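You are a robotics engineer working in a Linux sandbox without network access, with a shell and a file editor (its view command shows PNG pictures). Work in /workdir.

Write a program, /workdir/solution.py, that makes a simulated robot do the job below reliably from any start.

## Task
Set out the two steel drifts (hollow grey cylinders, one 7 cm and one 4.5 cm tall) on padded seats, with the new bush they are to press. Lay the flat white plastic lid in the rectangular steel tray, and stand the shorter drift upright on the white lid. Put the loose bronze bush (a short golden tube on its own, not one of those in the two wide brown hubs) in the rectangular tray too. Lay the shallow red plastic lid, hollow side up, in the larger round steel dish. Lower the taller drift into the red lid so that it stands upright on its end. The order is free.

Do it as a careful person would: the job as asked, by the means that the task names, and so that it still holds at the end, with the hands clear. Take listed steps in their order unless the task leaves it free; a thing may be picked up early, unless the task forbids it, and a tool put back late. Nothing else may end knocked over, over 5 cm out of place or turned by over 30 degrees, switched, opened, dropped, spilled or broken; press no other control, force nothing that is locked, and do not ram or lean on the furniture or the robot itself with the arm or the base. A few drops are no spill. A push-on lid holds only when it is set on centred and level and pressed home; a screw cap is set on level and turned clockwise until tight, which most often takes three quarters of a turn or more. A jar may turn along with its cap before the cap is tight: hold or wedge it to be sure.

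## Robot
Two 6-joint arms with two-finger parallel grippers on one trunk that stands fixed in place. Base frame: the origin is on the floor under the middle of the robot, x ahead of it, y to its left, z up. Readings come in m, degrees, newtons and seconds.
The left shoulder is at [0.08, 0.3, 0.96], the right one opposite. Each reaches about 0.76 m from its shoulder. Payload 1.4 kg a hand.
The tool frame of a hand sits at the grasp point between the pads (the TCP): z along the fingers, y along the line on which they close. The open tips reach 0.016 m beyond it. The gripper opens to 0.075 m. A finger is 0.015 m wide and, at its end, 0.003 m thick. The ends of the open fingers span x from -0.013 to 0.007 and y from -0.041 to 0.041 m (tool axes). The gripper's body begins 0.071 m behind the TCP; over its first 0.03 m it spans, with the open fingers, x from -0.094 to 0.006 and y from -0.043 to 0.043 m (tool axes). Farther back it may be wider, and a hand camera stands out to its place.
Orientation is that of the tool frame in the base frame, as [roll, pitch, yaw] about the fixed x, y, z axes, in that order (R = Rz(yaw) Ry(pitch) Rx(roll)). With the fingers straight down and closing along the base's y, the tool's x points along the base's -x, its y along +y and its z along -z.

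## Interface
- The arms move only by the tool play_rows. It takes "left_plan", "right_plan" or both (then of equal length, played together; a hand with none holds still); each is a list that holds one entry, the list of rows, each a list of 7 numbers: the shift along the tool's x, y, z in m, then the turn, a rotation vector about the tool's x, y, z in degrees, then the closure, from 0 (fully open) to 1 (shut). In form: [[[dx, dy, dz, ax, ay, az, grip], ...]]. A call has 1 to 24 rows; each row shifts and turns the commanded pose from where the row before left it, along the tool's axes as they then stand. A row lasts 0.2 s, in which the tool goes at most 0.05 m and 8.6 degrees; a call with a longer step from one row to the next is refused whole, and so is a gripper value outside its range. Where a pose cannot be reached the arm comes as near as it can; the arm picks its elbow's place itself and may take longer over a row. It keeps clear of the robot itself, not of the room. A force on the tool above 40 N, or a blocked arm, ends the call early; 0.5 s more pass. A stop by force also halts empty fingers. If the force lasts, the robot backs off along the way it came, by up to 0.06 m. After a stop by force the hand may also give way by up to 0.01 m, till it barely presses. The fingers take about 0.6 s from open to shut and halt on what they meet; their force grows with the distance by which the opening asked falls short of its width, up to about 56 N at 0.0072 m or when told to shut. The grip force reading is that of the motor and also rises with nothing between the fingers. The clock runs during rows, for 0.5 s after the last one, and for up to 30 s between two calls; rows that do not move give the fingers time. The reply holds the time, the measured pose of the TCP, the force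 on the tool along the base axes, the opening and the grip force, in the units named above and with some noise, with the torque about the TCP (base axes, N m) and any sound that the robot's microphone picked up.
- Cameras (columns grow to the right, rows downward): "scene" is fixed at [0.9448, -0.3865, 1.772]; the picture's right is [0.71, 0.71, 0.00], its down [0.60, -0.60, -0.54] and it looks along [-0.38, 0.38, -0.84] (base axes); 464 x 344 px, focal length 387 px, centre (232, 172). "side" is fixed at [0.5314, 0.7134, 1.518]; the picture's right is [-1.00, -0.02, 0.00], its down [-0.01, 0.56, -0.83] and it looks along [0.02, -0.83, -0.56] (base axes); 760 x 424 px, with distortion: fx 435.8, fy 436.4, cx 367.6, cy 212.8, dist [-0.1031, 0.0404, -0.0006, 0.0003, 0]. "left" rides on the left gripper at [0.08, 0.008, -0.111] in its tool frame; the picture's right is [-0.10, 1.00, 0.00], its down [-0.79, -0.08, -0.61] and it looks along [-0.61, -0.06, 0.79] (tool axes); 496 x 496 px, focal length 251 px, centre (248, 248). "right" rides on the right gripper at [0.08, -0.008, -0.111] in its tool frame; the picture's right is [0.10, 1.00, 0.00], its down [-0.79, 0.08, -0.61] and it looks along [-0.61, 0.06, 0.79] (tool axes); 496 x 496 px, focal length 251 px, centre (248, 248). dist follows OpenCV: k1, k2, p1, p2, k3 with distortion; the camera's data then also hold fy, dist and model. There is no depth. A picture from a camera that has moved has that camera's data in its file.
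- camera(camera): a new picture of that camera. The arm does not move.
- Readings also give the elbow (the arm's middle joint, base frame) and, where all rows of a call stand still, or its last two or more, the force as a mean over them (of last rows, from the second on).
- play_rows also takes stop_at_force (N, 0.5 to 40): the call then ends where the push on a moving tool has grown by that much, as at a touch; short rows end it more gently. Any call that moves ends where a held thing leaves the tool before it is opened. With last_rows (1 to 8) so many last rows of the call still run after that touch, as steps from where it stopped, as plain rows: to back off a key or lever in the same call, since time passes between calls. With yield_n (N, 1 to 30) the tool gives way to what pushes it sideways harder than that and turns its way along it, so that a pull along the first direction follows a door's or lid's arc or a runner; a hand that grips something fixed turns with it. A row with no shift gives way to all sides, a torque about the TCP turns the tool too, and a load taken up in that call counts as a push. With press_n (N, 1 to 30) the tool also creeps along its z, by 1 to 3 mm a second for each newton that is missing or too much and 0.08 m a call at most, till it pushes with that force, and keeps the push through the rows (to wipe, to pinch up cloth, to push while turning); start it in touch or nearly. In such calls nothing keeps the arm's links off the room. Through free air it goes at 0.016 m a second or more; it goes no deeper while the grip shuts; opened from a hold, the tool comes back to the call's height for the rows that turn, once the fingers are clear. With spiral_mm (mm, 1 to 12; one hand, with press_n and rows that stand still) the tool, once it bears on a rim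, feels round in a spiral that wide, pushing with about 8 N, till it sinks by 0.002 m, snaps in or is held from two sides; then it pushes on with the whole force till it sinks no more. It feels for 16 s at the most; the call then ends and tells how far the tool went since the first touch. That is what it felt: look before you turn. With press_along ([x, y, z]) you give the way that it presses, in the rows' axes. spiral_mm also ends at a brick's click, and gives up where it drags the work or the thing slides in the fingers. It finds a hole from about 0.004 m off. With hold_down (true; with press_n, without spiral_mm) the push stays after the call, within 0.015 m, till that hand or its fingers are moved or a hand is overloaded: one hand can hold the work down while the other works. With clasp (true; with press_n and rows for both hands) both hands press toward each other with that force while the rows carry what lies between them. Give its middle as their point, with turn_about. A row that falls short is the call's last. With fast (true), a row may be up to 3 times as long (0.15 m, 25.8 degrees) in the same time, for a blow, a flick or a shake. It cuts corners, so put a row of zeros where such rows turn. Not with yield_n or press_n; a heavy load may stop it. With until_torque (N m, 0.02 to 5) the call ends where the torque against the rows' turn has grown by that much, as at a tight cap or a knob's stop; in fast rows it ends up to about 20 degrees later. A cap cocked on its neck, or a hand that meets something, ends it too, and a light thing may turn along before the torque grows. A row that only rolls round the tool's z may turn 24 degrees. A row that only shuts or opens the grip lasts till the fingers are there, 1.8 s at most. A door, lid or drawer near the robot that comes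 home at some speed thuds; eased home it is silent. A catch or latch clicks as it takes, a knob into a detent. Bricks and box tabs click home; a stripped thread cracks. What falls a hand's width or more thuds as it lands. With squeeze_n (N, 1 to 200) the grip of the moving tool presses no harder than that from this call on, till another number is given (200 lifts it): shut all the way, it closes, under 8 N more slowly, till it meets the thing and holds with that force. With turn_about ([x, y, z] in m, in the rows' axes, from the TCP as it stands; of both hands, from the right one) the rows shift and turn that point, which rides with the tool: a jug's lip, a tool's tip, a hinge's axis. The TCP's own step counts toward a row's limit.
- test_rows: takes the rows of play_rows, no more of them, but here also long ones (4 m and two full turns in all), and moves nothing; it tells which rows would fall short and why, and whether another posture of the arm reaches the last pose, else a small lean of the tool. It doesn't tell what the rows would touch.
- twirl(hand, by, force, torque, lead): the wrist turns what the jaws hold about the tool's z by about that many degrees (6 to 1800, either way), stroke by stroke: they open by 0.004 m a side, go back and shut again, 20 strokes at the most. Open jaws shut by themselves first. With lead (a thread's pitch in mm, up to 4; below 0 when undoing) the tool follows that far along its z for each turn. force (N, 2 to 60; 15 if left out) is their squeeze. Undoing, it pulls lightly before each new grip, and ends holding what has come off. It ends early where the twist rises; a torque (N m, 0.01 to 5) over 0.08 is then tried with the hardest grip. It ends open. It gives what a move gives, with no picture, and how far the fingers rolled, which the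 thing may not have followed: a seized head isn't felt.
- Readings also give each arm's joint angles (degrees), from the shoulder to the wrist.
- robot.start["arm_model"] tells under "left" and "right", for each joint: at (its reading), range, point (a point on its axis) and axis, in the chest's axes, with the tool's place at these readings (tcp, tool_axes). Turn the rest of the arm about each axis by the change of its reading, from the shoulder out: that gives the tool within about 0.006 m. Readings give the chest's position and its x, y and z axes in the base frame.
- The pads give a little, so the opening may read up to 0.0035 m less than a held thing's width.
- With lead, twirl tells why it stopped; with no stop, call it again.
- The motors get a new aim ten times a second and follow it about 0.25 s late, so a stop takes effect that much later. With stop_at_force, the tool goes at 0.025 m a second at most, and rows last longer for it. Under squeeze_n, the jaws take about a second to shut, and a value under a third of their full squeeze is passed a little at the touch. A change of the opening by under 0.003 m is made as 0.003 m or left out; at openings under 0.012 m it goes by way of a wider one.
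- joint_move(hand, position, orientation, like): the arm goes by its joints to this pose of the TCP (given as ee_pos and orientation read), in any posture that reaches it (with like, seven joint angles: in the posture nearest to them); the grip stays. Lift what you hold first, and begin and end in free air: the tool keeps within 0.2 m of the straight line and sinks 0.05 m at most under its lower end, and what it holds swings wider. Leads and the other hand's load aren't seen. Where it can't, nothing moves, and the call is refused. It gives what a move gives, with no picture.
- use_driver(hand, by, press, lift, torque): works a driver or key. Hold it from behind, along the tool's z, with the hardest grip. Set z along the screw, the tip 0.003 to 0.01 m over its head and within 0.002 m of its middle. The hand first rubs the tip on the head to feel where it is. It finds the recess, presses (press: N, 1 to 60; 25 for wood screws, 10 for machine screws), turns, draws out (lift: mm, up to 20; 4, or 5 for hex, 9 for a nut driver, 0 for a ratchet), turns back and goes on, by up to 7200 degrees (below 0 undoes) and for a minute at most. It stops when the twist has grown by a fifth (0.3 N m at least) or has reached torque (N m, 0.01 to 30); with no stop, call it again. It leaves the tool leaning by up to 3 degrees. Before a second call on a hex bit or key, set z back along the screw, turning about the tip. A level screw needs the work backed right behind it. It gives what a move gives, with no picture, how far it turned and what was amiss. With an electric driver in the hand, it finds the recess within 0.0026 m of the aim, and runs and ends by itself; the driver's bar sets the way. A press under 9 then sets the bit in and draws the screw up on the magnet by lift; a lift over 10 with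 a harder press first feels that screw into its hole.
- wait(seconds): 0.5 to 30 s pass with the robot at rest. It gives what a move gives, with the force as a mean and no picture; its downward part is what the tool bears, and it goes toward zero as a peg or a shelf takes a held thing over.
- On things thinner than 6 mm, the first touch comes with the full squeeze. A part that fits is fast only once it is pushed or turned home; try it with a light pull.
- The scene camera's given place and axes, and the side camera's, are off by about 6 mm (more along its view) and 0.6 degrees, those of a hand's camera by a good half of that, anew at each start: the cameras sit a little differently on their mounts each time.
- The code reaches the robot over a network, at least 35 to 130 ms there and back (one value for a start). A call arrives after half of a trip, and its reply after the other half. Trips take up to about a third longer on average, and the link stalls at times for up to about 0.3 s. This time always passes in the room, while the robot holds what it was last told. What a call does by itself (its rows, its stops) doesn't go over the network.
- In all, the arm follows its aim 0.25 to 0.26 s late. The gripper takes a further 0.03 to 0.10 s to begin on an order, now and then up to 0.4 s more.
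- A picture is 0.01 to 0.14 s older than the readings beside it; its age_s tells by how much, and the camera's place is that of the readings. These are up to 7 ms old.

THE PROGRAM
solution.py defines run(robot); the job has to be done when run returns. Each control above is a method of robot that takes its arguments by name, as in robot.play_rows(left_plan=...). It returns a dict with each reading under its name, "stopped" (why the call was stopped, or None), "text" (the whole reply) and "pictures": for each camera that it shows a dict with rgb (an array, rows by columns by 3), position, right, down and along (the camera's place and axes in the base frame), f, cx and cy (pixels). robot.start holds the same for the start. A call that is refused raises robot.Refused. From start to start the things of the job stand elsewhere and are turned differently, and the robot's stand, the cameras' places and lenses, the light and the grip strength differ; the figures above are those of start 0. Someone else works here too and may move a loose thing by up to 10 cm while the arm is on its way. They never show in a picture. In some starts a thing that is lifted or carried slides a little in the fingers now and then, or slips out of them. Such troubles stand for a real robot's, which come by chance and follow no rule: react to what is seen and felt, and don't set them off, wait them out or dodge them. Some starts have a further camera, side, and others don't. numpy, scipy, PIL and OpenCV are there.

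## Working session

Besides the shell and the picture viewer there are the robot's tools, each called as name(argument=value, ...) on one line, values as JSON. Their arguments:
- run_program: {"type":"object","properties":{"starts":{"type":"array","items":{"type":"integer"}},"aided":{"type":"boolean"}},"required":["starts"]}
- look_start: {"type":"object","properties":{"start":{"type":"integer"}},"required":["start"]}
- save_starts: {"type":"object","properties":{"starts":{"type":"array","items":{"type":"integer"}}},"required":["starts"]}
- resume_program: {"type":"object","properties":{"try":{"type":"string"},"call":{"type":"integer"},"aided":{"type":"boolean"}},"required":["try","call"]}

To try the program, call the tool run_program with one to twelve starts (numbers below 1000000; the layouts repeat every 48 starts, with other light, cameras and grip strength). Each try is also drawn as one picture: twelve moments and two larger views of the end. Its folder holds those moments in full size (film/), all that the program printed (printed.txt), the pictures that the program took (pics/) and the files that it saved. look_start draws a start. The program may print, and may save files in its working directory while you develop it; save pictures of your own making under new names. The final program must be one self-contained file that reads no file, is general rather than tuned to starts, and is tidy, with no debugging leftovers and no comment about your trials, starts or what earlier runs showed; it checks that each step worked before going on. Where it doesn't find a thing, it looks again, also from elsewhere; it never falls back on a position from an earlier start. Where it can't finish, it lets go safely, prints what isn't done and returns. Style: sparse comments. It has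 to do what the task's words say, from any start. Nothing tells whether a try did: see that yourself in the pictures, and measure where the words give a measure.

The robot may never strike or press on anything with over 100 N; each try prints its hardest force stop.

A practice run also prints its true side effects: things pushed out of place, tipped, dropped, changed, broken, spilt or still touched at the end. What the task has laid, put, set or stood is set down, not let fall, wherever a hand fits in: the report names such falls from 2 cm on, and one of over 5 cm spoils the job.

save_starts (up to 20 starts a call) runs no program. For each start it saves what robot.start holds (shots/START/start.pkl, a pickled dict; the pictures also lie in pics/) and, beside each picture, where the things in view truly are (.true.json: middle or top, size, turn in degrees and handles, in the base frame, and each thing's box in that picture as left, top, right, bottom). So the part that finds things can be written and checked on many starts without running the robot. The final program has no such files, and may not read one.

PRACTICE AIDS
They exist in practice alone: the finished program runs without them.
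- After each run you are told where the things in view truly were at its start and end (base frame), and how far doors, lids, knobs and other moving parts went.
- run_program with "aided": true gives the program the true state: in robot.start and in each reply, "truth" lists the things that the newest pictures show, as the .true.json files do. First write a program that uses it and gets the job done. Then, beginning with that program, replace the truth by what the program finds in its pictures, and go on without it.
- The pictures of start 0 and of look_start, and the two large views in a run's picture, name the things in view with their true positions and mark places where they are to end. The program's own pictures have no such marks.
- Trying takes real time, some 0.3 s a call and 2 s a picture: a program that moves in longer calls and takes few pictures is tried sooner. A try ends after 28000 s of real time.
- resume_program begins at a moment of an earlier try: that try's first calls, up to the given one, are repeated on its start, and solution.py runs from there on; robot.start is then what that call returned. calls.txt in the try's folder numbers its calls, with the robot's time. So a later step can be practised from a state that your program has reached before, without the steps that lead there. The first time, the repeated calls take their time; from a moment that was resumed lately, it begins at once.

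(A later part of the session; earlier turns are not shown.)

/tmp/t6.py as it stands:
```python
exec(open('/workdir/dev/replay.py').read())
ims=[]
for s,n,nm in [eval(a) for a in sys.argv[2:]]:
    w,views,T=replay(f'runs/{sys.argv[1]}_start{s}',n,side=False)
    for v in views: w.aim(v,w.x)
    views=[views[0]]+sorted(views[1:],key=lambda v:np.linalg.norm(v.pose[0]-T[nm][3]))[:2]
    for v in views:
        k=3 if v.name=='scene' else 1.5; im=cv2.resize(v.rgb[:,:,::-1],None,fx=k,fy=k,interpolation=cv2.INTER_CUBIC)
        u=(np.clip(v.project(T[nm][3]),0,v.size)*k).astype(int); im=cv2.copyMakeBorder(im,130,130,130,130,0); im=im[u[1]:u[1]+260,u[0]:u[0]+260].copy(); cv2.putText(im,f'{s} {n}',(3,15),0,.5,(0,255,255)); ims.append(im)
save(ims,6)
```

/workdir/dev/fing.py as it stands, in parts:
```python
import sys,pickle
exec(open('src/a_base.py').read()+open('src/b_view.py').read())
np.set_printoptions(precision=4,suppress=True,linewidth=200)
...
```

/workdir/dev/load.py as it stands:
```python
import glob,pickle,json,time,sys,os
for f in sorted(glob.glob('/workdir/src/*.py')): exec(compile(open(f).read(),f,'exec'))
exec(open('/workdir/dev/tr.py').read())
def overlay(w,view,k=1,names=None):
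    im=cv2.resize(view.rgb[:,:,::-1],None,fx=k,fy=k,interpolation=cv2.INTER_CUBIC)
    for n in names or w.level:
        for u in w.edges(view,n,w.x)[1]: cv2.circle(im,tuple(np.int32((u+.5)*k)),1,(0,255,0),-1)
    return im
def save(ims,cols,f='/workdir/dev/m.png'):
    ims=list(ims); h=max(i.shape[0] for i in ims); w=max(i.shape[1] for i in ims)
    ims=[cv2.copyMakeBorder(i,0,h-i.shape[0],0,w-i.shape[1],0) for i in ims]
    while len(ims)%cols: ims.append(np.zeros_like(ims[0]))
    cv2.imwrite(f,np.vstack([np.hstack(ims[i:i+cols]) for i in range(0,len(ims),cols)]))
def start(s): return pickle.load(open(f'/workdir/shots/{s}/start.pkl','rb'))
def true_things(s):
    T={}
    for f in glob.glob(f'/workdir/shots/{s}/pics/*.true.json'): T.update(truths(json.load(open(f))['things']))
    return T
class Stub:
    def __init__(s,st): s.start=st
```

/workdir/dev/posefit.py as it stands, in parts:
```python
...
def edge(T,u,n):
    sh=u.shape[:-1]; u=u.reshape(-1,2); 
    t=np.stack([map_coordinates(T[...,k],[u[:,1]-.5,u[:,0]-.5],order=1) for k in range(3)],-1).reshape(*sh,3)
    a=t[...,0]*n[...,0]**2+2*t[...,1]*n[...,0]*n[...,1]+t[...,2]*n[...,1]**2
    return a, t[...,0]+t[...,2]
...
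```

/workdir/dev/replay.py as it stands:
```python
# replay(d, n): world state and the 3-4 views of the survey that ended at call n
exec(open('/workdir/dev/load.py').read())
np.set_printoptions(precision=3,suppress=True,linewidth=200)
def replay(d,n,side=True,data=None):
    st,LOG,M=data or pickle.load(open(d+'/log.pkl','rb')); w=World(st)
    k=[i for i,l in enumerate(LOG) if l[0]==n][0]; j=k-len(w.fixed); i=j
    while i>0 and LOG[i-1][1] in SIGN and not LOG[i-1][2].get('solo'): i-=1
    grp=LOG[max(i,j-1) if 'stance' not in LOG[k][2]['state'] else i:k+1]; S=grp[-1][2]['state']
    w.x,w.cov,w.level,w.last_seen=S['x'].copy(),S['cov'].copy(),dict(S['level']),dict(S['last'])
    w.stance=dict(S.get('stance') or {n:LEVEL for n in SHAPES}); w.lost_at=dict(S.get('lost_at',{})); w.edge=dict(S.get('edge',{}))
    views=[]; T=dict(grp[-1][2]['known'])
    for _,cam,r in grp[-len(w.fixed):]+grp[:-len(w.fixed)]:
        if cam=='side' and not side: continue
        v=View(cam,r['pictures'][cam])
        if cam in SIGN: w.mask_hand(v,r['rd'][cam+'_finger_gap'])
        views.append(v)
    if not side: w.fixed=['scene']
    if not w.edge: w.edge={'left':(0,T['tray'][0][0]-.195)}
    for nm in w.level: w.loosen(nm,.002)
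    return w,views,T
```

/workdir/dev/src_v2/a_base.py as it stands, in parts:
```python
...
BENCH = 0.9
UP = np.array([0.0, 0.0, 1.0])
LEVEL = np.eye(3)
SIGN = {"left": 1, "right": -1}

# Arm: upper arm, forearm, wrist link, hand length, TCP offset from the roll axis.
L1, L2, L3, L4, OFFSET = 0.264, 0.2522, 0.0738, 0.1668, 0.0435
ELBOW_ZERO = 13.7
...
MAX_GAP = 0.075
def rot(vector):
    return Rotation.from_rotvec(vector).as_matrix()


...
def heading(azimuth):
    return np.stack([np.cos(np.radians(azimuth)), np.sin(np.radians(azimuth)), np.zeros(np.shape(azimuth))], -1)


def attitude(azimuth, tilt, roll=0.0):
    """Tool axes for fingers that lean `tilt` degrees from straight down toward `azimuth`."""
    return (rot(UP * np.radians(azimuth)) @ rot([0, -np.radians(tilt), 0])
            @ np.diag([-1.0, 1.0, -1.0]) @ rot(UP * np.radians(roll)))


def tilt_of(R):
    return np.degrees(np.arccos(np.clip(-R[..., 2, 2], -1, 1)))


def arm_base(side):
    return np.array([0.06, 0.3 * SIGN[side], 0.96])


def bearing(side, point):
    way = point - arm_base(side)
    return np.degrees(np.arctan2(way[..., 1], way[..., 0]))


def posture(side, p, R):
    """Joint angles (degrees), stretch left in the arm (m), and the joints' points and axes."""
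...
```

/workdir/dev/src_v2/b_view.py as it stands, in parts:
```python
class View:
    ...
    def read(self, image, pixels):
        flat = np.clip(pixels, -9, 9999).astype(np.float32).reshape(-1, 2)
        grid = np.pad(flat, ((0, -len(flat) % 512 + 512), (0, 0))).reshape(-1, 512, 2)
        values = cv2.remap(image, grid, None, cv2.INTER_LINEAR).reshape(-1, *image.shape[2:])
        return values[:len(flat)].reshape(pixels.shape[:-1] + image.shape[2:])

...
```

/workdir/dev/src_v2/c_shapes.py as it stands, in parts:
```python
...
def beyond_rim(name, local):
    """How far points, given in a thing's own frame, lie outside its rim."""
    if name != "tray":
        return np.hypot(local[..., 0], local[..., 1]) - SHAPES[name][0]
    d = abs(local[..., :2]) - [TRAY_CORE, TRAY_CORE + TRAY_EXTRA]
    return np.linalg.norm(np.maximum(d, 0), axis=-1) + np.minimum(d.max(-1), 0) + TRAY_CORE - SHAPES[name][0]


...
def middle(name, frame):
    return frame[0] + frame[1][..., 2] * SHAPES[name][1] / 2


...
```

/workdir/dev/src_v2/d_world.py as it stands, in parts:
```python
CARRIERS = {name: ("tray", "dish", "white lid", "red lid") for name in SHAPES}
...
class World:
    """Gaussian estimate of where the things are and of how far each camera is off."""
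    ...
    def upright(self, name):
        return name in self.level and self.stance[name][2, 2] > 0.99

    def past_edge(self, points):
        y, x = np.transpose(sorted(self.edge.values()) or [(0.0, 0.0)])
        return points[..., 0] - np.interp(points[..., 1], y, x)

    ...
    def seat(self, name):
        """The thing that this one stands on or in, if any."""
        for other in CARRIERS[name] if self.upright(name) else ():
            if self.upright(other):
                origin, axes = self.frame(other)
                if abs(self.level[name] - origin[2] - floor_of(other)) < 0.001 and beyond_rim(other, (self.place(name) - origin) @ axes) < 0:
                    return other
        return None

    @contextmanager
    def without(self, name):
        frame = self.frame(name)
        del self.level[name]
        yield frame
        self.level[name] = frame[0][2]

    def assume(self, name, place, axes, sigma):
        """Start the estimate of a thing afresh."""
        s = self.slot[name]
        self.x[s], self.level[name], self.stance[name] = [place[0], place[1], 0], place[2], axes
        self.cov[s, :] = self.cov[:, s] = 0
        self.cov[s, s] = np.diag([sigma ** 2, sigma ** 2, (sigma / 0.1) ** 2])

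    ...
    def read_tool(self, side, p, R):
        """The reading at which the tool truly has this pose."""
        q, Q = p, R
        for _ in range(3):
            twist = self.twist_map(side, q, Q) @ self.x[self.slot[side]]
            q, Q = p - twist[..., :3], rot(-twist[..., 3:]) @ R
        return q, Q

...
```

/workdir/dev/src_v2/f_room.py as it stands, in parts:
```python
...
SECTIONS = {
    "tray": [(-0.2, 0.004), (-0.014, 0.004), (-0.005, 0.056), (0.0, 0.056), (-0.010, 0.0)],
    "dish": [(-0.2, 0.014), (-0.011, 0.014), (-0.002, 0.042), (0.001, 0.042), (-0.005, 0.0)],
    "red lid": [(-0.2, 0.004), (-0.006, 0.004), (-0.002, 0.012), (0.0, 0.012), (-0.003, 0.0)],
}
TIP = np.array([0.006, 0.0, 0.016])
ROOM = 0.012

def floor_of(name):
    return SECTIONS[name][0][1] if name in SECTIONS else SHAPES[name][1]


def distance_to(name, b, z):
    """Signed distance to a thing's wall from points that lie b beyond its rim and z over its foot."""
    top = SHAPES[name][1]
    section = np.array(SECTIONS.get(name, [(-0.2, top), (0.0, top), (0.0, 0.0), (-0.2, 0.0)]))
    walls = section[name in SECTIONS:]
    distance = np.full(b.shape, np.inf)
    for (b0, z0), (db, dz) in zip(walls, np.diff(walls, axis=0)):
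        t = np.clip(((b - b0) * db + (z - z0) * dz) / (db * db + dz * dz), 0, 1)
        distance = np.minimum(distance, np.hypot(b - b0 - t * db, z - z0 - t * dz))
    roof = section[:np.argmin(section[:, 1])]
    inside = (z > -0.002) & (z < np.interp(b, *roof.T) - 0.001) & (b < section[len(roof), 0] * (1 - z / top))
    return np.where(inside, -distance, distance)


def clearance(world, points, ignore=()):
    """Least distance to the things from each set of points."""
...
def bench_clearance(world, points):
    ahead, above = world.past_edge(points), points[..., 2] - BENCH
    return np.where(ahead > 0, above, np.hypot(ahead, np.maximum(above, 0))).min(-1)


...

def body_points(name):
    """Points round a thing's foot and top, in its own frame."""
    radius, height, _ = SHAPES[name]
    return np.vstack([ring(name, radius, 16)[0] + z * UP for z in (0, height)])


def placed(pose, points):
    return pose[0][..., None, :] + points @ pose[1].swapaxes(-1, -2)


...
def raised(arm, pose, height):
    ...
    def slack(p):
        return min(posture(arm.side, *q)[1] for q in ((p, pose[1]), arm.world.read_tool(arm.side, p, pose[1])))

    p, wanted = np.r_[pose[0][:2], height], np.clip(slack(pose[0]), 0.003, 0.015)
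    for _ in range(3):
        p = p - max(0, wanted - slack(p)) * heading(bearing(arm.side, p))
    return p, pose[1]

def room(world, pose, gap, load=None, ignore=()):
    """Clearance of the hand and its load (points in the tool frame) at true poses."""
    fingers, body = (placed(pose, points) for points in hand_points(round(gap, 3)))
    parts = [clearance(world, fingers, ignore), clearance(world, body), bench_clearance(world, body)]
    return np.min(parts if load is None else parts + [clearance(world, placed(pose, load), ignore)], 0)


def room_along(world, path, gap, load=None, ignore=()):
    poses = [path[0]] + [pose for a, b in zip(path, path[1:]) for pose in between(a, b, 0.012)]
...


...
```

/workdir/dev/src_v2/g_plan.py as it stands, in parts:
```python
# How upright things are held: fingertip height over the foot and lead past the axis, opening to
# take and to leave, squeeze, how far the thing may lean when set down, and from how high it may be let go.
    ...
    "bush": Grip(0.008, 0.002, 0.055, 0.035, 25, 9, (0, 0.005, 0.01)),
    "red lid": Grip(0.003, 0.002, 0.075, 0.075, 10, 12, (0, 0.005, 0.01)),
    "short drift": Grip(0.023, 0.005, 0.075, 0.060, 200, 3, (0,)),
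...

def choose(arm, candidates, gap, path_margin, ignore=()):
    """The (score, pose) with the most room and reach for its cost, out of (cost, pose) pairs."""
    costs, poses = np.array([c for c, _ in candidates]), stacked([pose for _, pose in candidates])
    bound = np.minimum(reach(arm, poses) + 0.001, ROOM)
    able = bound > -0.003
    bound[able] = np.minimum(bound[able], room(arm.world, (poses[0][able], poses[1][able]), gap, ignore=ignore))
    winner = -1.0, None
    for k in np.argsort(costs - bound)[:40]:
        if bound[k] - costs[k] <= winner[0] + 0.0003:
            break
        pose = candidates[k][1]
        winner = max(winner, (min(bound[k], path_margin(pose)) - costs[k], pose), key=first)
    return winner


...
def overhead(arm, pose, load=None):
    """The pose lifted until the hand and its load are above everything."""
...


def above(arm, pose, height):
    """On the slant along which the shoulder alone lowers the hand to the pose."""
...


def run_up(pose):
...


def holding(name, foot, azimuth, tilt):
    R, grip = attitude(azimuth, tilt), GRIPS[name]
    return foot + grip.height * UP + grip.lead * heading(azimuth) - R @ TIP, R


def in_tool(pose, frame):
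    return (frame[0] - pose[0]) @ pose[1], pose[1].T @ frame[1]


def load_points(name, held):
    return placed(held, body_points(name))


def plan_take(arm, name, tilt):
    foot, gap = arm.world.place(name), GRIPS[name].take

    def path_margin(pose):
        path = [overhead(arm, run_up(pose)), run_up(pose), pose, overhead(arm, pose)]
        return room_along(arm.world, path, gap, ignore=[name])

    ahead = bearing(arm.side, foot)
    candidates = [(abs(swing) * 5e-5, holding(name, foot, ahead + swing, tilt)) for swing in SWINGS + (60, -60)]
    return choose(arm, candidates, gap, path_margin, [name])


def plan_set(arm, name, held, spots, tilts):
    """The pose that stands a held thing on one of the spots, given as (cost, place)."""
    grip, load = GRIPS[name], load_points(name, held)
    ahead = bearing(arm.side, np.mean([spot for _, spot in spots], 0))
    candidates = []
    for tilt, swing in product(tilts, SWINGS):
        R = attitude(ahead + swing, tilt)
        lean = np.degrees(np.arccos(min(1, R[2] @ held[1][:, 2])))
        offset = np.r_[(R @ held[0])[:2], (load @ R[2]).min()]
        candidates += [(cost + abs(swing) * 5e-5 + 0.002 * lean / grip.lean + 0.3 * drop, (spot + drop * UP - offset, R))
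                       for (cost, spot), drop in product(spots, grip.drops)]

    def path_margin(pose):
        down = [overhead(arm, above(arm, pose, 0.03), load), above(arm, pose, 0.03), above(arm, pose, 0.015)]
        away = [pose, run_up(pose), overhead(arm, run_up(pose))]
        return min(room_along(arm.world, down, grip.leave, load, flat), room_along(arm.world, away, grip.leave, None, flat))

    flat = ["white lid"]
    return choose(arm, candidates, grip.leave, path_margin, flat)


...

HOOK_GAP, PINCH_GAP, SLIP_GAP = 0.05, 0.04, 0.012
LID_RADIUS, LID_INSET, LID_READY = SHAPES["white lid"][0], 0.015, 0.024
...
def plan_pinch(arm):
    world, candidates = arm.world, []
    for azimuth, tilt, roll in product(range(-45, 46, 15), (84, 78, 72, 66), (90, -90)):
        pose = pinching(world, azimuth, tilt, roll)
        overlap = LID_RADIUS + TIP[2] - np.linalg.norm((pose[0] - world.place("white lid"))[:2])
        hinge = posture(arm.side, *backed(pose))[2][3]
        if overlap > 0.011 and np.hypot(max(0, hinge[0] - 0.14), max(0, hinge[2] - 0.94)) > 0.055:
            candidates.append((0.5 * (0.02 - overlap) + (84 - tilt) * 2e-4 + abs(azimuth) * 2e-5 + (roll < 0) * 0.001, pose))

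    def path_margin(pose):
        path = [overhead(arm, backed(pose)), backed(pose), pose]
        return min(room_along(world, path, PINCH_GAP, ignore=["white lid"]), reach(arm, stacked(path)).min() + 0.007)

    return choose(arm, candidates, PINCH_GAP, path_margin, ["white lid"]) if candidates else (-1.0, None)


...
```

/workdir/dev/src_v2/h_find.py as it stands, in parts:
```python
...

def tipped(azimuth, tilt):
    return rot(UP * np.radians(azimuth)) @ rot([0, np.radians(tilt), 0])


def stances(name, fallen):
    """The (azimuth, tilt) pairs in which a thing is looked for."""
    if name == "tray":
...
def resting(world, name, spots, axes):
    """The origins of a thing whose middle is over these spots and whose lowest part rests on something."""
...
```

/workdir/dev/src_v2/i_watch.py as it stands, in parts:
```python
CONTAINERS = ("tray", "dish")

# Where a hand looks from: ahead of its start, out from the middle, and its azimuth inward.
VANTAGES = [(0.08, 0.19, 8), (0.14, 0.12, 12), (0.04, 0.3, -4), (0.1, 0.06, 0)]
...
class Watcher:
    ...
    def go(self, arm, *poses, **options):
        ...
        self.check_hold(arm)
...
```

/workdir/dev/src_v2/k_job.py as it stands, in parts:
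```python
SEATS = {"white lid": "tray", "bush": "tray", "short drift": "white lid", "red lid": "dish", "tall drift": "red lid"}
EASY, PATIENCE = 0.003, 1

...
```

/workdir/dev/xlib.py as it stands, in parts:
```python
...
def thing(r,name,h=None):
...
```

```bash
cd /workdir; cp dev/src_v1/* /tmp/ 2>/dev/null; cat dev/src_v1/*.py | sed 's/Grip(0.003, 0.002, 0.075, 0.075, 10,/Grip(0.003, 0.002, 0.075, 0.075, 22,/' > solution.py; grep -n "DROP\|SURVEY" runs/021_start{30,31,28,26}/out.txt | cut -c1-260
```

```text
runs/021_start30/out.txt:1:SURVEY 10 tr19(6,4) di19(5,2) re37(6,2) wh26(4,2) bu44(4,2) sh28(6,2) ta25(6,2) missing []
runs/021_start30/out.txt:16:SURVEY 54 tr16(4,4) di20(3,2) re37(3,3) bu44(3,1) sh29(3,2) ta24(4,2) wh13(3,3) missing []
runs/021_start30/out.txt:24:DROP 68 red lid [0.682 0.303 1.007]
runs/021_start30/out.txt:26:SURVEY 79 tr19(4,4) di24(2,3) ta24(4,3) wh14(3,4) bu44(3,2) sh29(4,3) re46(2,4) missing []
runs/021_start30/out.txt:38:SURVEY 117 tr18(6,4) di19(3,2) ta24(5,2) wh14(4,2) bu44(4,1) sh30(4,2) re30(2,2) missing []
runs/021_start30/out.txt:45:DROP 135 tall drift [0.678 0.141 1.049]
runs/021_start30/out.txt:47:SURVEY 150 tr24(5,4) di29(4,2) wh16(5,1) re42(3,1) bu45(4,1) sh33(4,2) ta33(4,2) missing []
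runs/021_start30/out.txt:60:SURVEY 188 tr18(5,2) di15(5,2) wh13(6,1) re18(4,2) bu43(5,2) sh30(6,3) ta11(5,2) missing []
runs/021_start30/out.txt:67:DROP 204 bush [ 0.688 -0.109  1.011]
runs/021_start30/out.txt:69:SURVEY 219 tr24(6,3) di17(6,2) wh17(6,3) re22(5,1) ta12(6,1) sh31(6,2) bu19(1,3) missing []
runs/021_start30/out.txt:76:DROP 239 short drift [0.626 0.088 1.035]
runs/021_start30/out.txt:78:SURVEY 253 tr21(6,4) di25(5,2) wh17(5,2) re24(4,2) ta12(5,1) bu18(1,3) sh9(5,3)T90/90 missing []
runs/021_start30/out.txt:80:SURVEY 261 tr18(6,4) di17(5,2) wh15(4,1) re20(5,2) ta15(5,2) bu18(1,3) sh8(4,3)T90/90 missing []
runs/021_start30/out.txt:82:SURVEY 269 tr20(7,3) di13(6,2) wh13(4,1) re15(3,2) ta9(4,2) bu18(0,3) sh7(3,3)T90/90 missing []
runs/021_start30/out.txt:84:SURVEY 277 tr18(5,3) di15(6,4) wh11(3,2) re17(4,1) ta12(5,2) bu18(0,3) sh10(4,3)T90/90 missing []
runs/021_start30/out.txt:86:SURVEY 285 tr17(5,3) di15(5,3) wh14(4,2) re16(4,2) ta10(5,1) bu18(0,3) sh11(4,2)T90/90 missing []
runs/021_start31/out.txt:1:SURVEY 10 tr17(-4,-2) di10(-4,-2) re30(-4,-2) wh28(-3,-5) bu47(-5,-4) sh22(-4,-5) ta21(-4,-4) missing []
runs/021_start31/out.txt:6:SURVEY 28 tr18(-4,-2) di10(-4,-3) re31(-4,-2) bu44(-4,-5) sh19(-4,-4) ta20(-3,-5) wh30(-3,-4) missing []
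runs/021_start31/out.txt:21:SURVEY 71 tr17(-7,-2) di10(-5,-2) re32(-5,-3) bu44(-7,-4) sh21(-6,-4) ta20(-5,-5) wh16(-8,-2) missing []
runs/021_start31/out.txt:28:DROP 89 bush [ 0.664 -0.149  1.028]
runs/021_start31/out.txt:30:SURVEY 104 tr25(-6,-2) di13(-4,-3) re31(-4,-2) sh27(-5,-3) ta27(-5,-3) wh21(-6,-2) bu37(-6,-4) missing []
runs/021_start31/out.txt:42:SURVEY 141 tr17(-6,-2) di10(-4,-3) re32(-4,-3) sh20(-5,-3) ta19(-4,-4) wh18(-5,-3) bu30(-6,-4) missing []
runs/021_start31/out.txt:50:DROP 156 short drift [ 0.606 -0.073  1.066]
runs/021_start31/out.txt:52:SURVEY 169 tr26(-6,-2) di14(-4,-2) re42(-4,-2) ta34(-4,-4) wh22(-6,-2) bu38(-6,-4) sh12(-4,-3)T90/90 missing []
runs/021_start31/out.txt:59:DROP 189 red lid [0.7   0.101 0.979]
runs/021_start31/out.txt:61:SURVEY 205 tr22(-5,-1) di18(-3,-4) ta38(-2,-3) wh19(-4,-2) bu29(-6,-4) sh5(-4,-3)T90/90 re29(-5,-1)T172/0 missing []
runs/021_start31/out.txt:63:SURVEY 213 tr18(-4,-1) di9(-4,-4) ta25(-2,-3) wh21(-3,-2) bu37(-8,-4) sh5(-3,-4)T90/90 re20(-4,-3)T172/0 missing []
runs/021_start31/out.txt:65:SURVEY 221 tr16(-4,-2) di8(-4,-4) ta17(-4,-3) wh16(-3,-2) bu20(-7,-4) sh2(-3,-3)T90/90 re18(-2,-2)T172/0 missing []
runs/021_start31/out.txt:67:SURVEY 229 tr18(-4,-2) di7(-3,-3) ta21(-2,-3) wh16(-5,-1) bu31(-8,-5) sh4(-3,-4)T90/90 re23(-3,-4)T172/0 missing []
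runs/021_start31/out.txt:69:SURVEY 237 tr18(-4,-2) di8(-2,-2) ta21(-2,-3) wh18(-6,-2) bu27(-7,-4) sh5(-2,-3)T90/90 re19(-3,-4)T172/0 missing []
runs/021_start28/out.txt:1:SURVEY 10 tr23(-8,4) di20(-8,3) re40(-8,3) wh25(-8,2) bu36(-9,2) sh27(-8,2) ta36(-8,2) missing []
runs/021_start28/out.txt:16:SURVEY 60 tr21(-9,5) di21(-8,3) re40(-8,3) bu37(-9,2) sh28(-8,2) ta36(-8,2) wh15(-9,3) missing []
runs/021_start28/out.txt:23:DROP 74 bush [ 0.666 -0.199  1.017]
runs/021_start28/out.txt:25:SURVEY 85 tr24(-8,4) di23(-8,2) re41(-8,3) sh35(-9,2) ta35(-8,2) wh19(-8,4) bu36(-10,1) missing []
runs/021_start28/out.txt:37:SURVEY 122 tr19(-8,5) di20(-8,3) re40(-8,3) sh28(-8,2) ta37(-7,2) wh14(-8,3) bu41(-8,1) missing []
runs/021_start28/out.txt:44:DROP 137 short drift [ 0.682 -0.139  1.047]
runs/021_start28/out.txt:46:SURVEY 152 tr28(-6,4) di25(-8,3) re39(-7,2) ta35(-8,3) wh17(-7,3) bu51(-9,1) sh20(-9,3)T90/90 missing []
runs/021_start28/out.txt:53:DROP 169 red lid [0.69  0.072 0.997]
runs/021_start28/out.txt:55:SURVEY 185 tr27(-6,4) di29(-8,1) ta49(-7,2) wh13(-8,5) bu45(-9,1) sh11(-8,2)T90/90 re43(-8,2) missing []
runs/021_start28/out.txt:62:DROP 201 tall drift [0.642 0.046 1.064]
runs/021_start28/out.txt:64:SURVEY 214 tr25(-7,4) di28(-7,1) wh13(-8,6) bu45(-9,1) sh13(-8,2)T90/90 re41(-8,2) ta23(-6,1)T90/90 missing []
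runs/021_start28/out.txt:66:SURVEY 222 tr21(-8,5) di21(-7,2) wh13(-5,4) bu46(-10,2) sh12(-8,2)T90/90 re33(-8,3) ta16(-7,2)T90/90 missing []
runs/021_start28/out.txt:68:SURVEY 230 tr18(-7,4) di19(-8,2) wh12(-6,2) bu29(-10,2) sh7(-5,5)T90/90 re24(-9,2) ta14(-8,1)T90/90 missing []
runs/021_start28/out.txt:70:SURVEY 238 tr20(-7,5) di18(-7,2) wh14(-7,0) bu44(-10,2) sh8(-8,2)T90/90 re30(-9,3) ta17(-7,2)T90/90 missing []
runs/021_start28/out.txt:72:SURVEY 246 tr22(-7,4) di18(-7,2) wh14(-8,2) bu37(-9,2) sh12(-8,3)T90/90 re26(-8,2) ta13(-7,2)T90/90 missing []
runs/021_start26/out.txt:1:SURVEY 10 tr20(4,-6) di19(2,-4) re32(1,-3) wh17(3,-3) bu36(3,-3) sh26(3,-4) ta19(3,-5) missing []
runs/021_start26/out.txt:16:SURVEY 55 tr19(1,-2) di19(1,-3) re35(1,-2) bu35(2,-3) sh26(2,-3) ta19(2,-4) wh14(0,-3) missing []
runs/021_start26/out.txt:23:DROP 71 bush [ 0.609 -0.154  1.022]
runs/021_start26/out.txt:25:SURVEY 86 tr28(2,-2) di21(1,-2) re38(2,-1) sh35(2,-2) ta20(3,-2) wh20(1,-2) bu67(2,-3)T0/180 missing []
runs/021_start26/out.txt:38:SURVEY 121 tr17(2,-1) di20(2,-2) re34(2,-1) sh24(2,-3) ta20(4,-1) wh13(2,-2) bu35(1,-3)T0/180 missing []
runs/021_start26/out.txt:45:DROP 136 short drift [ 0.619 -0.086  1.068]
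runs/021_start26/out.txt:47:SURVEY 149 di22(0,-2) re43(1,-1) ta20(2,-1) tr28(1,0) wh29(2,-2) bu40(-1,-2)T0/180 sh9(2,-1)T90/90 missing []
runs/021_start26/out.txt:54:DROP 163 red lid [0.662 0.221 1.021]
runs/021_start26/out.txt:56:SURVEY 174 di27(-1,-1) ta27(1,-1) tr21(2,1) wh18(2,-0) bu29(-2,-1)T0/180 sh8(0,-2)T90/90 re47(-1,-0) missing []
runs/021_start26/out.txt:69:SURVEY 214 di19(-0,-1) ta19(2,-0) tr20(2,-2) wh19(1,-1) bu27(-1,-1)T0/180 sh8(2,-1)T90/90 re26(-1,-0) missing []
runs/021_start26/out.txt:77:DROP 232 tall drift [0.572 0.147 1.059]
runs/021_start26/out.txt:79:SURVEY 246 di27(1,-1) tr23(1,-2) wh19(2,-1) bu29(-1,0)T0/180 sh12(2,0)T90/90 re35(-1,-1) ta17(3,1)T90/90 missing []
runs/021_start26/out.txt:81:SURVEY 254 di22(0,-0) tr20(1,1) wh19(0,-2) bu36(-1,-1)T0/180 sh9(2,-0)T90/90 re29(1,-1) ta15(2,-0)T90/90 missing []
runs/021_start26/out.txt:83:SURVEY 262 di20(-0,-1) tr17(1,0) wh17(-0,-1) bu24(-1,-1)T0/180 sh7(1,-1)T90/90 re25(-0,0) ta11(3,1)T90/90 missing []
runs/021_start26/out.txt:85:SURVEY 270 di19(1,1) tr20(0,-1) wh16(0,1) bu31(-2,-2)T0/180 re30(0,-0) ta18(1,1)T90/90 missing [('short drift', [0.587, -0.033, 0.918], 90)]
runs/021_start26/out.txt:87:SURVEY 282 di21(-0,-0) tr26(1,1) wh22(-2,-0) bu36(-3,-0)T0/180 re34(-1,0) ta17(1,1)T90/90 sh5(1,0)T90/90 missing []
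```

```bash
cd /workdir; rm -f dev/m.png; OMP_NUM_THREADS=1 python3 /tmp/t6.py 021 "(30,253,'short drift')" "(31,169,'short drift')" "(28,152,'short drift')" "(28,214,'tall drift')" "(26,149,'short drift')" "(26,246,'tall drift')"
```

```text
(no output)
```

View /workdir/dev/m.png

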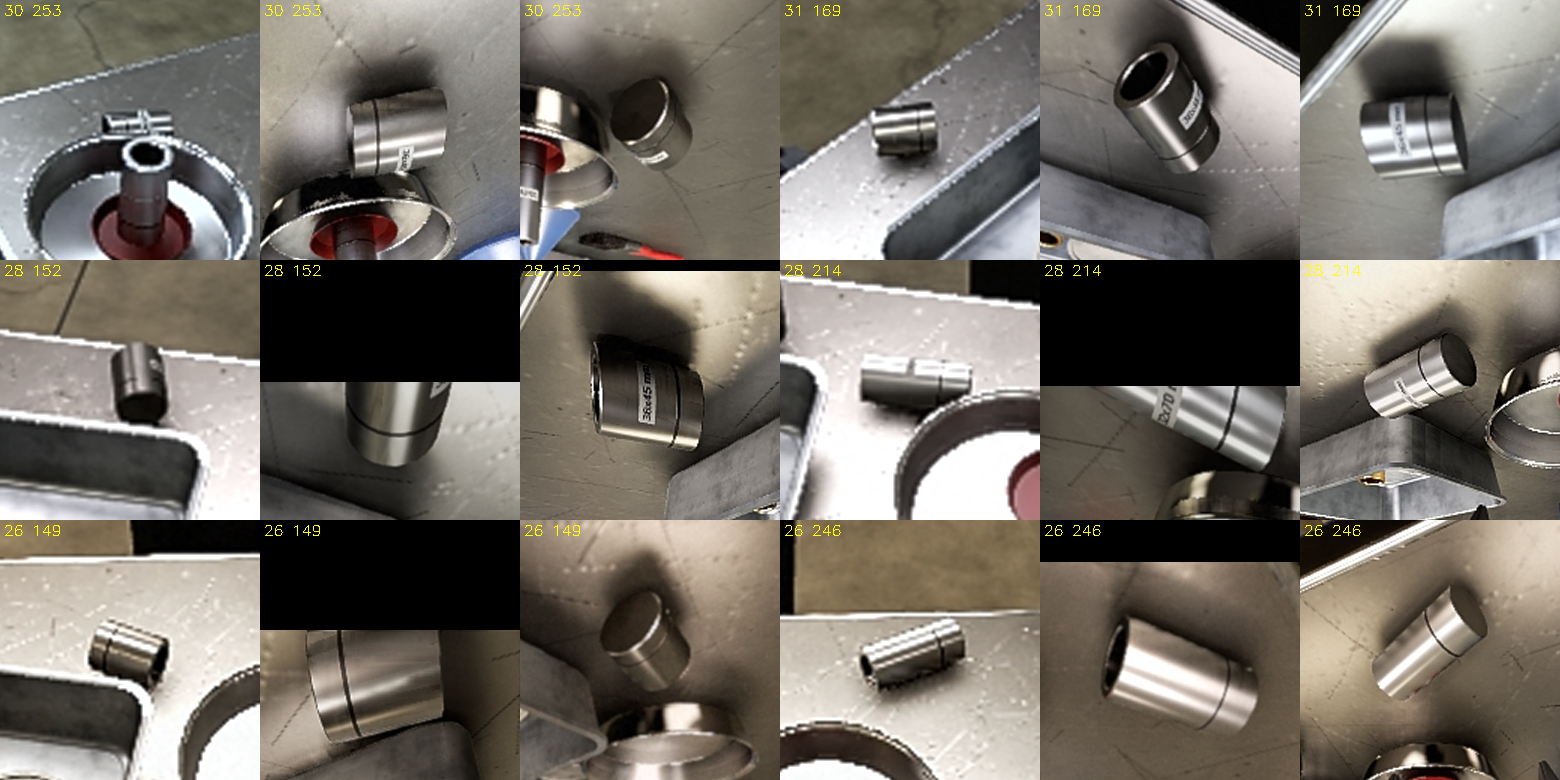

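```bash
cd /workdir; python3 - <<'E'
import re
def sub(f,a,b,c=1):
    t=open(f).read(); assert a in t,(f,a); open(f,'w').write(t.replace(a,b,c))
f='src/f_room.py'
sub(f,'''TIP = np.array([0.006, 0.0, 0.016])
''','''TIP, HEEL = np.array([[0.006, 0.0, 0.016], [-0.013, 0.0, 0.016]])
''')
sub(f,'''    roof = section[:np.argmin(section[:, 1])]
    inside = (z > -0.002) & (z < np.interp(b, *roof.T) - 0.001) & (b < section[len(roof), 0] * (1 - z / top))
    return np.where(inside, -distance, distance)
''','''    foot = np.argmin(section[:, 1])
    depth = np.interp(b, *section[:foot].T) - z
    inside = (z > -0.002) & (depth > 0.001) & (b < section[foot, 0] * (1 - z / top))
    return np.where(inside, -depth if name in SECTIONS else -distance, distance)
''')
sub(f,'''        return min(posture(arm.side, *q)[1] for q in ((p, pose[1]), arm.world.read_tool(arm.side, p, pose[1])))

    p, wanted = np.r_[pose[0][:2], height], np.clip(slack(pose[0]), 0.003, 0.015)
    for _ in range(3):
        p = p - max(0, wanted - slack(p)) * heading(bearing(arm.side, p))
''','''        return np.minimum(*(posture(arm.side, *q)[1] for q in ((p, pose[1]), arm.world.read_tool(arm.side, p, pose[1]))))

    p, wanted = pose[0].copy(), np.clip(slack(pose[0]), 0.003, 0.015)
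    p[..., 2] = height
    for _ in range(3):
        p = p - np.maximum(0, wanted - slack(p))[..., None] * heading(bearing(arm.side, p))
''')
sub(f,'''    parts = [clearance(world, fingers, ignore), clearance(world, body), bench_clearance(world, body)]
''','''    parts = [clearance(world, fingers, ignore), clearance(world, body), bench_clearance(world, body),
             np.where(bench_clearance(world, fingers) < -0.001, -0.03, 0.03)]
''')
sub(f,'''def body_points(name):''','''def swept(gap, width):
    """Points that the pads pass through as they close on a thing."""
    ways = np.arange(width / 2, gap / 2, 0.002)[:, None] * [0, 1, 0]
    return np.vstack([corner + side * ways for corner in (TIP, HEEL, np.zeros(3)) for side in (-1, 1)])


def body_points(name):''')
f='src/g_plan.py'
t=open(f).read()
i=t.index('def holding(name'); j=t.index('HOOK_GAP, PINCH_GAP')
new='''def in_tool(pose, frame):
    return (frame[0] - pose[0]) @ pose[1], pose[1].T @ frame[1]


def tool_at(frame, held):
    R = frame[1] @ held[1].T
    return frame[0] - R @ held[0], R


def load_points(name, held):
    return placed(held, body_points(name))


def side_grips(arm, name):
    """Ways to hold a standing thing: a cost, the width between the pads, and the (cost, pose) pairs that do it."""
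    foot, grip = arm.world.place(name), GRIPS[name]
    for tilt in sorted(TILTS, key=lambda t: abs(t - 49)):
        candidates = []
        for swing in SWINGS + (60, -60):
            azimuth = bearing(arm.side, foot) + swing
            R = attitude(azimuth, tilt)
            candidates.append((abs(swing) * 5e-5, (foot + grip.height * UP + grip.lead * heading(azimuth) - R @ TIP, R)))
        yield abs(tilt - 49) * 5e-5, 2 * SHAPES[name][0], candidates


def fallen_grips(arm, name):
    """The same for a fallen thing: from all round its axis, across it or by its ends."""
    (origin, axes), (radius, length, _) = arm.world.frame(name), SHAPES[name]
    for tilt, roll in FALLEN_GRIPS:
        height = GRIPS[name].height + 0.008 if roll == 0 and tilt <= 90 else length / 2
        candidates = []
        for spin, depth in product(range(0, 360, 10), (0.012, 0.008, 0.005)):
            R, ahead = attitude(spin, tilt, roll), heading(spin)
            p = height * UP + (depth - abs(ahead @ R @ (TIP - HEEL)) / 2) * ahead - R @ (TIP + HEEL) / 2
            if tilt_of(axes @ R) < 75:
                candidates.append((0.4 * (0.012 - depth), (origin + axes @ p, axes @ R)))
        yield 0.0, length if abs(roll) == 90 else 2 * radius, candidates


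def plan_take(arm, name, gap, width, candidates):
    def path_margin(pose):
        path = [overhead(arm, run_up(pose)), run_up(pose), pose, overhead(arm, pose)]
        return min(room_along(arm.world, path, gap, ignore=[name]), clearance(arm.world, placed(pose, swept(gap, width)), [name]))

    return choose(arm, candidates, gap, path_margin, [name])


def standing(arm, name, held, spot):
    """(cost, tool axes) pairs with which a held thing stands near a spot; the bush may also lie."""
    allowed = GRIPS[name].lean
    tilts = range(31, 74, 6) if name == "bush" else tilt_of(held[1].T) + np.arange(-allowed, allowed + 1, 3)
    for tilt, swing in product(tilts, SWINGS):
        R = attitude(bearing(arm.side, spot) + swing, tilt)
        lean = np.degrees(np.arccos(np.clip(R[2] @ held[1][:, 2], -1, 1)))
        lean = abs((lean + 45) % 90 - 45) if name == "bush" else lean
        if lean < allowed + 4:
            yield abs(swing) * 5e-5 + 0.002 * lean / allowed, R


def crosswise(arm, name, held, spot):
    """The same for laying a drift across the arm's reach, where the wrist can take it so as to stand it up."""
    for turn, spin in product((-100, -85, 85, 100), range(0, 360, 10)):
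        R = tipped(bearing(arm.side, spot) + turn, 90) @ rot(UP * np.radians(spin)) @ held[1].T
        roll = posture(arm.side, spot, R)[0][5]
        if tilt_of(R) < 70 and abs(roll) < 110:
            yield abs(roll) * 1e-5, R


def plan_set(arm, name, held, width, goal):
    """The pose that puts a held thing on one of the goal's spots."""
    load, gap = load_points(name, held), leaving(name, width, goal)
    candidates = []
    for turn_cost, R in goal.stance(arm, name, held, np.mean([spot for _, spot in goal.spots], 0)):
        offset = np.r_[(R @ middle(name, held))[:2], (load @ R[2]).min()]
        candidates += [(cost + turn_cost + 0.3 * drop, (spot + drop * UP - offset, R))
                       for (cost, spot), drop in product(goal.spots, GRIPS[name].drops)]

    def path_margin(pose):
        down = [overhead(arm, above(arm, pose, 0.03), load), above(arm, pose, 0.03), above(arm, pose, 0.015)]
        away = [pose, run_up(pose), overhead(arm, run_up(pose))]
        return min(room_along(arm.world, down, gap, load, flat), room_along(arm.world, away, gap, None, flat))

    flat = ["white lid"]
    return choose(arm, candidates, gap, path_margin, flat)


def leaving(name, width, goal):
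    return min(MAX_GAP, width + (GRIPS[name].leave if goal.stance is standing else 0.012))


def seat_goal(arm, name):
    """Where a thing may stand on its seat."""
    world, seat = arm.world, SEATS[name]
    origin, axes = world.frame(seat)
    origin = origin + floor_of(seat) * UP
    if seat == "tray":
        spots = origin + np.mgrid[-0.03:0.03:7j, -0.054:0.054:13j, 0:0:1j].reshape(3, -1).T @ axes.T
        if not world.upright("white lid") or world.seat("white lid") != "tray":
            spots = spots[(spots - origin) @ axes[:, 1] < -0.04]
        gaps = clearance(world, spots[:, None] + body_points(name) + 0.002 * UP, [name])
        return Goal([(0.5 * max(0, ROOM - gap), spot) for gap, spot in zip(gaps, spots) if gap > 0.002], standing)
    play, price = {"white lid": (0.016, 0.15), "dish": (0.021, 0.1), "red lid": (0.004, 0.6)}[seat]
    ways = [heading(a) * r for r in (play / 2, play) for a in range(0, 360, 45)]
    return Goal([(price * np.linalg.norm(way), origin + way) for way in [np.zeros(3)] + ways], standing)


def free_spots(world, name, costs):
    """The cheapest few (cost, place) pairs on the free strip along the bench's edge."""
    spots = np.mgrid[0.04:0.1:4j, -0.42:0.42:43j, BENCH:BENCH:1j].reshape(3, -1).T
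    spots[:, 0] -= world.past_edge(spots * [0, 1, 0])
    cost = costs(spots) + 0.03 * np.maximum(0, 0.06 - world.past_edge(spots))
    for other in set(world.level) - {name}:
        frame = world.frame(other)
        apart = np.linalg.norm((spots - middle(other, frame))[:, :2], axis=1) - SHAPES[other][0] - SHAPES[name][0]
        cost += 0.15 * np.maximum(0, 0.06 - apart)
    return [(cost[k] - cost.min(), spots[k]) for k in np.argsort(cost)[:5]]


def aside_goal(arm, name):
    """Standing on the bench near its seat, out of the lanes along which the hands go to the containers."""
    containers = [arm.world.place(other) for other in CONTAINERS if other in arm.world.level]
    own = CONTAINERS[name in ("red lid", "tall drift")]

    def costs(spots):
        cost = 0.1 * np.maximum(0, np.linalg.norm(spots - arm_base(arm.side), axis=1) - 0.58)
        for place in containers:
            side = "left" if place[1] > 0 else "right"
            cost += 0.05 * np.maximum(0, 0.09 - abs((spots - place) @ heading(bearing(side, place) + 90)))
        return cost + (0.02 * abs(spots[:, 1] - arm.world.place(own)[1]) if own in arm.world.level else 0)

    return Goal(free_spots(arm.world, name, costs), standing)


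def turning_goal(arm, name):
    """Lying on the bench near the shoulder."""
    def costs(spots):
        return 0.1 * np.maximum(0.42, np.linalg.norm(spots - arm_base(arm.side), axis=1))

    return Goal(free_spots(arm.world, name, costs), crosswise)


def plan_carry(arm, name, goal):
    """The best (score, way) to take a thing such that it can also be put down at the goal."""
    world, winner = arm.world, (-1.0, None)
    frame = world.frame(name)
    for cost, width, candidates in (side_grips if world.upright(name) else fallen_grips)(arm, name):
        if not (candidates and goal.spots and any(goal.stance(arm, name, in_tool(candidates[0][1], frame), goal.spots[0][1]))):
            continue
        for gap in sorted({min(MAX_GAP, width + spare) for spare in (GRIPS[name].take, 0.014)}, reverse=True):
            price = cost + 0.5 * max(0, min(0.024, GRIPS[name].take) - gap + width)
            score, pose = plan_take(arm, name, gap, width, candidates) if ROOM - price > winner[0] else winner
            if score - price > max(winner[0], -0.005):
                with world.without(name):
                    score = min(score, plan_set(arm, name, in_tool(pose, frame), width, goal)[0])
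                winner = max(winner, (score - price, Way(pose, gap, width)), key=first)
    return winner


'''
t=t[:i]+new+t[j:]
i=t.index('# How upright'); j=t.index('def choose')
t='''# How standing things are held: fingertip height over the foot and lead past the axis, spare opening to
# take and to leave, squeeze, how far the thing may lean when set down, and from how high it may be let go.
Grip = namedtuple("Grip", "height lead take leave squeeze lean drops")
GRIPS = {
    "bush": Grip(0.008, 0.002, 0.027, 0.007, 25, 9, (0, 0.005, 0.01)),
    "red lid": Grip(0.003, 0.002, 0.007, 0.007, 22, 12, (0, 0.005, 0.01)),
    "short drift": Grip(0.023, 0.005, 0.039, 0.024, 200, 3, (0,)),
    "tall drift": Grip(0.044, 0.005, 0.043, 0.028, 200, 3, (0,)),
}
Way = namedtuple("Way", "pose gap width")
Goal = namedtuple("Goal", "spots stance")
TILTS = range(40, 74, 3)
SWINGS = (0, 8, -8, 16, -16, 25, -25, 40, -40)
FALLEN_GRIPS = ([(tilt, 0) for tilt in (61, 55, 67, 73, 49, 40, 30, 20, 82, 90, 110, 125, 140, 150)]
                + [(tilt, 180) for tilt in (30, 40, 55, 70, 90, 120)] + [(90, 90), (90, -90)])
OVERHEAD = 0.975


'''+t[j:]
t=t.replace('''pairs."""
    costs, poses =''','''pairs."""
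    if not candidates:
        return -1.0, None
    costs, poses =''')
t=t.replace(''' if candidates else (-1.0, None)''','')
open(f,'w').write(t)
f='src/a_base.py'
sub(f,'''SIGN = {"left": 1, "right": -1}
''','''SIGN = {"left": 1, "right": -1}
CONTAINERS = ("tray", "dish")
SEATS = {"white lid": "tray", "bush": "tray", "short drift": "white lid", "red lid": "dish", "tall drift": "red lid"}
''')
sub(f,'''def tilt_of(R):''','''def tipped(azimuth, tilt):
    """Axes of a thing whose own axis leans `tilt` degrees from upright toward `azimuth`."""
    return rot(UP * np.radians(azimuth)) @ rot([0, np.radians(tilt), 0])


def tilt_of(R):''')
sub('src/h_find.py','''def tipped(azimuth, tilt):
    return rot(UP * np.radians(azimuth)) @ rot([0, np.radians(tilt), 0])


''','')
sub('src/i_watch.py','''CONTAINERS = ("tray", "dish")

''','')
sub('src/k_job.py','''SEATS = {"white lid": "tray", "bush": "tray", "short drift": "white lid", "red lid": "dish", "tall drift": "red lid"}
''','')
sub('src/d_world.py','''        """The thing that this one stands on or in, if any."""
        for other in CARRIERS[name] if self.upright(name) else ():
            if self.upright(other):
                origin, axes = self.frame(other)
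                if abs(self.level[name] - origin[2] - floor_of(other)) < 0.001 and beyond_rim(other, (self.place(name) - origin) @ axes) < 0:
                    return other
        return None

    @contextmanager
    def without(self, name):
        frame = self.frame(name)
        del self.level[name]
        yield frame
        self.level[name] = frame[0][2]
''','''        """The thing that this one rests on or in, if any."""
        points = placed(self.frame(name), body_points(name))
        lowest = np.r_[points.mean(0)[:2], points[:, 2].min()]
        for other in filter(self.upright, CARRIERS[name]):
            origin, axes = self.frame(other)
            if abs(lowest[2] - origin[2] - floor_of(other)) < 0.001 and beyond_rim(other, (lowest - origin) @ axes) < 0:
                return other
        return None

    @contextmanager
    def without(self, name):
        """Plan for a while as if a thing were gone."""
        kept = self.x.copy(), self.cov.copy(), dict(self.level), dict(self.stance)
        del self.level[name]
        yield
        self.x, self.cov, self.level, self.stance = kept
''')
E
cat /tmp/t2.py; python3 - <<'E'
import glob,json,numpy as np
worst=[]
for s in range(60):
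    T={}
    for f in glob.glob(f'/workdir/shots/{s}/pics/*.true.json'):
        for t in json.load(open(f))['things']:
            if 'centre' in t: T[t['name']]=t
    e=T['steel parts tray']['centre'][0]-.2
    for n,t in T.items():
        if n in('bush drift','red lid','spare bronze bush','steel parts dish','steel parts tray','tub lid'): continue
        if abs(t['centre'][1])<.6: worst.append((round(t['centre'][0]-e,3),round(t['centre'][1],2),n,t.get('size'),t.get('yaw')))
worst.sort(key=lambda w:w[0]); print(*worst[:14],sep='\n')
E
```

```text
exec(open('/workdir/dev/load.py').read())
st=start(0); w=World(st); A={s:Arm(Stub(st),w,s) for s in SIGN}
for s in eval(sys.argv[2]):
    T=true_things(s); w.level={}
    for n,t in T.items(): w.assume(n,t[0],.0005,t[1])
    w.edge=T['tray'][0][0]-.2; out=[]; t0=time.time()
    w.assume('white lid',T['tray'][0]+[.012,float(sys.argv[1]),.004],.0005)
    for n,seat,side in (('bush','tray','right'),('short drift','white lid','right'),('red lid','dish','left'),('tall drift','red lid','left')):
        arm=A[side]; sp=spots_on(w,n,seat); sc,pose=plan_carry(arm,n,sp)
        if pose is None: out.append(n+' NONE'); continue
        tilt=round(tilt_of(pose[1]))
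        with w.without(n) as foot:
            held=in_tool(pose,foot); s2,p2=plan_set(arm,n,held,sp,[t for t in TILTS if abs(t-tilt)<=GRIPS[n].lean])
        f=p2[0]+p2[1]@held[0]; w.assume(n,f,.0005); e=(f-w.place(seat)-floor_of(seat)*UP)*1e3; w.level[n]=sp[0][1][2]
        out.append('%s %4.1f/%4.1f %d>%d [%.0f %.0f %.0f]'%(n[0],sc*1e3,s2*1e3,tilt,round(tilt_of(p2[1])),*e))
    print('%2d'%s,T['tray'][0][:2],'|'.join(out),'%.0fs'%(time.time()-t0),flush=True)Traceback (most recent call last):
  File "<stdin>", line 8, in <module>
KeyError: 'steel parts tray'
```

```bash
cd /workdir; python3 - <<'E'
import glob,json,numpy as np
worst=[]
for s in range(60):
    T={}
    for f in glob.glob(f'/workdir/shots/{s}/pics/*.true.json'):
        for t in json.load(open(f))['things']:
            if 'centre' in t: T[t['name']]=t
    if 'steel parts tray' not in T: continue
    e=T['steel parts tray']['centre'][0]-.2
    for n,t in T.items():
        if n in('bush drift','red lid','spare bronze bush','steel parts dish','steel parts tray','tub lid'): continue
        if abs(t['centre'][1])<.6: worst.append((round(t['centre'][0]-e,3),round(t['centre'][1],2),n,t.get('size'),t.get('yaw')))
worst.sort(key=lambda w:w[0]); print(*worst[:8],sep='\n'); print(*sorted([w for w in worst if abs(w[1])<.45])[:8],sep='\n')
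E
cat > /tmp/syn.py <<'E'
exec(open('/workdir/dev/load.py').read())
np.set_printoptions(precision=3,suppress=True,linewidth=200)
st=start(0); w=World(st); A={s:Arm(Stub(st),w,s) for s in SIGN}
def layout(s):
    T=true_things(s); w.level={}
    for n,t in T.items(): w.assume(n,t[0],rot(UP*t[1]),.0005)
    w.edge={'left':(0,T['tray'][0][0]-.195)}; return T
def br(p): return 'None' if p is None else '%s az%.0f t%.0f'%(np.round(p[0],3),np.degrees(np.arctan2(p[1][1,2],p[1][0,2])),tilt_of(p[1]))
E
cat > /tmp/t8.py <<'E'
exec(open('/tmp/syn.py').read())
layout(0); w.level={}; w.edge={'left':(0,.3)}; arm=A['left']
for name in ('short drift','tall drift'):
  print(name)
  for r in (.38,.44,.48,.51,.54,.58):
    out=[]
    for F in (50,65,80,95,110,130,155,180):
        ax=tipped(F+180,90); w.assume(name,resting(w,name,np.array([.06+r,.3,0]),ax),ax,.001); best=(-1,)
        for (tilt,roll),(cost,width,c) in zip(FALLEN_GRIPS,fallen_grips(arm,name)):
            if roll or not 55<=tilt<=73: continue
            for gap in (width+.014,):
                sc,p=plan_take(arm,name,gap,width,c); best=max(best,(sc,tilt))
        out.append('%d:%5.1f/%s'%(F,best[0]*1e3,best[1]) if best[0]>-.05 else '%d:  --    '%F)
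    print(r,' '.join(out),flush=True)
E
OMP_NUM_THREADS=1 python3 /tmp/t8.py
```

```text
(0.174, -0.53, 'hex key', [0.034, 0.02, 0.004], -175.0)
(0.174, -0.53, 'hex key', [0.034, 0.02, 0.004], -175.0)
(0.174, -0.48, 'hex key', [0.034, 0.02, 0.004], -175.0)
(0.174, -0.48, 'hex key', [0.034, 0.02, 0.004], -175.0)
(0.174, -0.48, 'hex key', [0.034, 0.02, 0.004], -175.0)
(0.174, -0.48, 'hex key', [0.034, 0.02, 0.004], -175.0)
(0.174, -0.48, 'hex key', [0.034, 0.02, 0.004], -175.0)
(0.174, -0.43, 'hex key', [0.034, 0.02, 0.004], -175.0)
(0.174, -0.43, 'hex key', [0.034, 0.02, 0.004], -175.0)
(0.174, -0.43, 'hex key', [0.034, 0.02, 0.004], -175.0)
(0.174, -0.43, 'hex key', [0.034, 0.02, 0.004], -175.0)
(0.174, -0.43, 'hex key', [0.034, 0.02, 0.004], -175.0)
(0.174, -0.43, 'hex key', [0.034, 0.02, 0.004], -175.0)
(0.174, -0.43, 'hex key', [0.034, 0.02, 0.004], -175.0)
(0.174, -0.43, 'hex key', [0.034, 0.02, 0.004], -175.0)
(0.174, -0.43, 'hex key', [0.034, 0.02, 0.004], -175.0)
short drift
0.38 50: 12.0/55 65: 12.0/73 80: 12.0/73 95: 12.0/73 110: 12.0/73 130: 12.0/73 155: -9.3/73 180:  --    
0.44 50:  9.0/55 65: 12.0/73 80: 12.0/73 95: 12.0/73 110: 12.0/73 130:  9.2/73 155:  --     180:  --    
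0.48 50:  0.2/55 65: 12.0/73 80: 12.0/73 95: 12.0/73 110: 10.4/73 130:  7.3/73 155:  --     180:  --    
0.51 50: -2.4/55 65: 12.0/73 80: 12.0/73 95: 10.4/73 110:  9.2/73 130:-19.7/73 155:  --     180:  --    
0.54 50: -4.2/55 65: 12.0/73 80: 10.4/73 95: 10.4/73 110:  9.2/73 130:-30.0/73 155:  --     180:  --    
0.58 50: -6.4/55 65: 12.0/61 80: 10.4/73 95:  9.2/73 110:-24.8/73 130:-30.0/73 155:  --     180:  --    
tall drift
0.38 50: 12.0/61 65: 12.0/73 80: 12.0/73 95: 12.0/73 110: 12.0/73 130: 12.0/73 155:-22.3/73 180:  --    
0.44 50:  8.8/55 65: 12.0/73 80: 12.0/73 95: 12.0/73 110: 12.0/73 130:  2.1/73 155:  --     180:  --    
0.48 50:  1.7/61 65: 12.0/73 80: 12.0/73 95: 12.0/73 110: 10.4/73 130:-30.0/73 155:  --     180:  --    
0.51 50: -2.3/61 65: 12.0/73 80: 12.0/73 95: 10.4/73 110:  1.1/73 130:-30.0/73 155:  --     180:  --    
0.54 50: -6.3/55 65:  1.0/55 80: -3.5/55 95: -8.0/61 110:-25.9/73 130:-30.0/73 155:  --     180:  --    
0.58 50: -9.2/55 65: -4.5/55 80: -6.7/55 95:-24.1/73 110:-30.0/73 130:-30.0/73 155:  --     180:  --    
```

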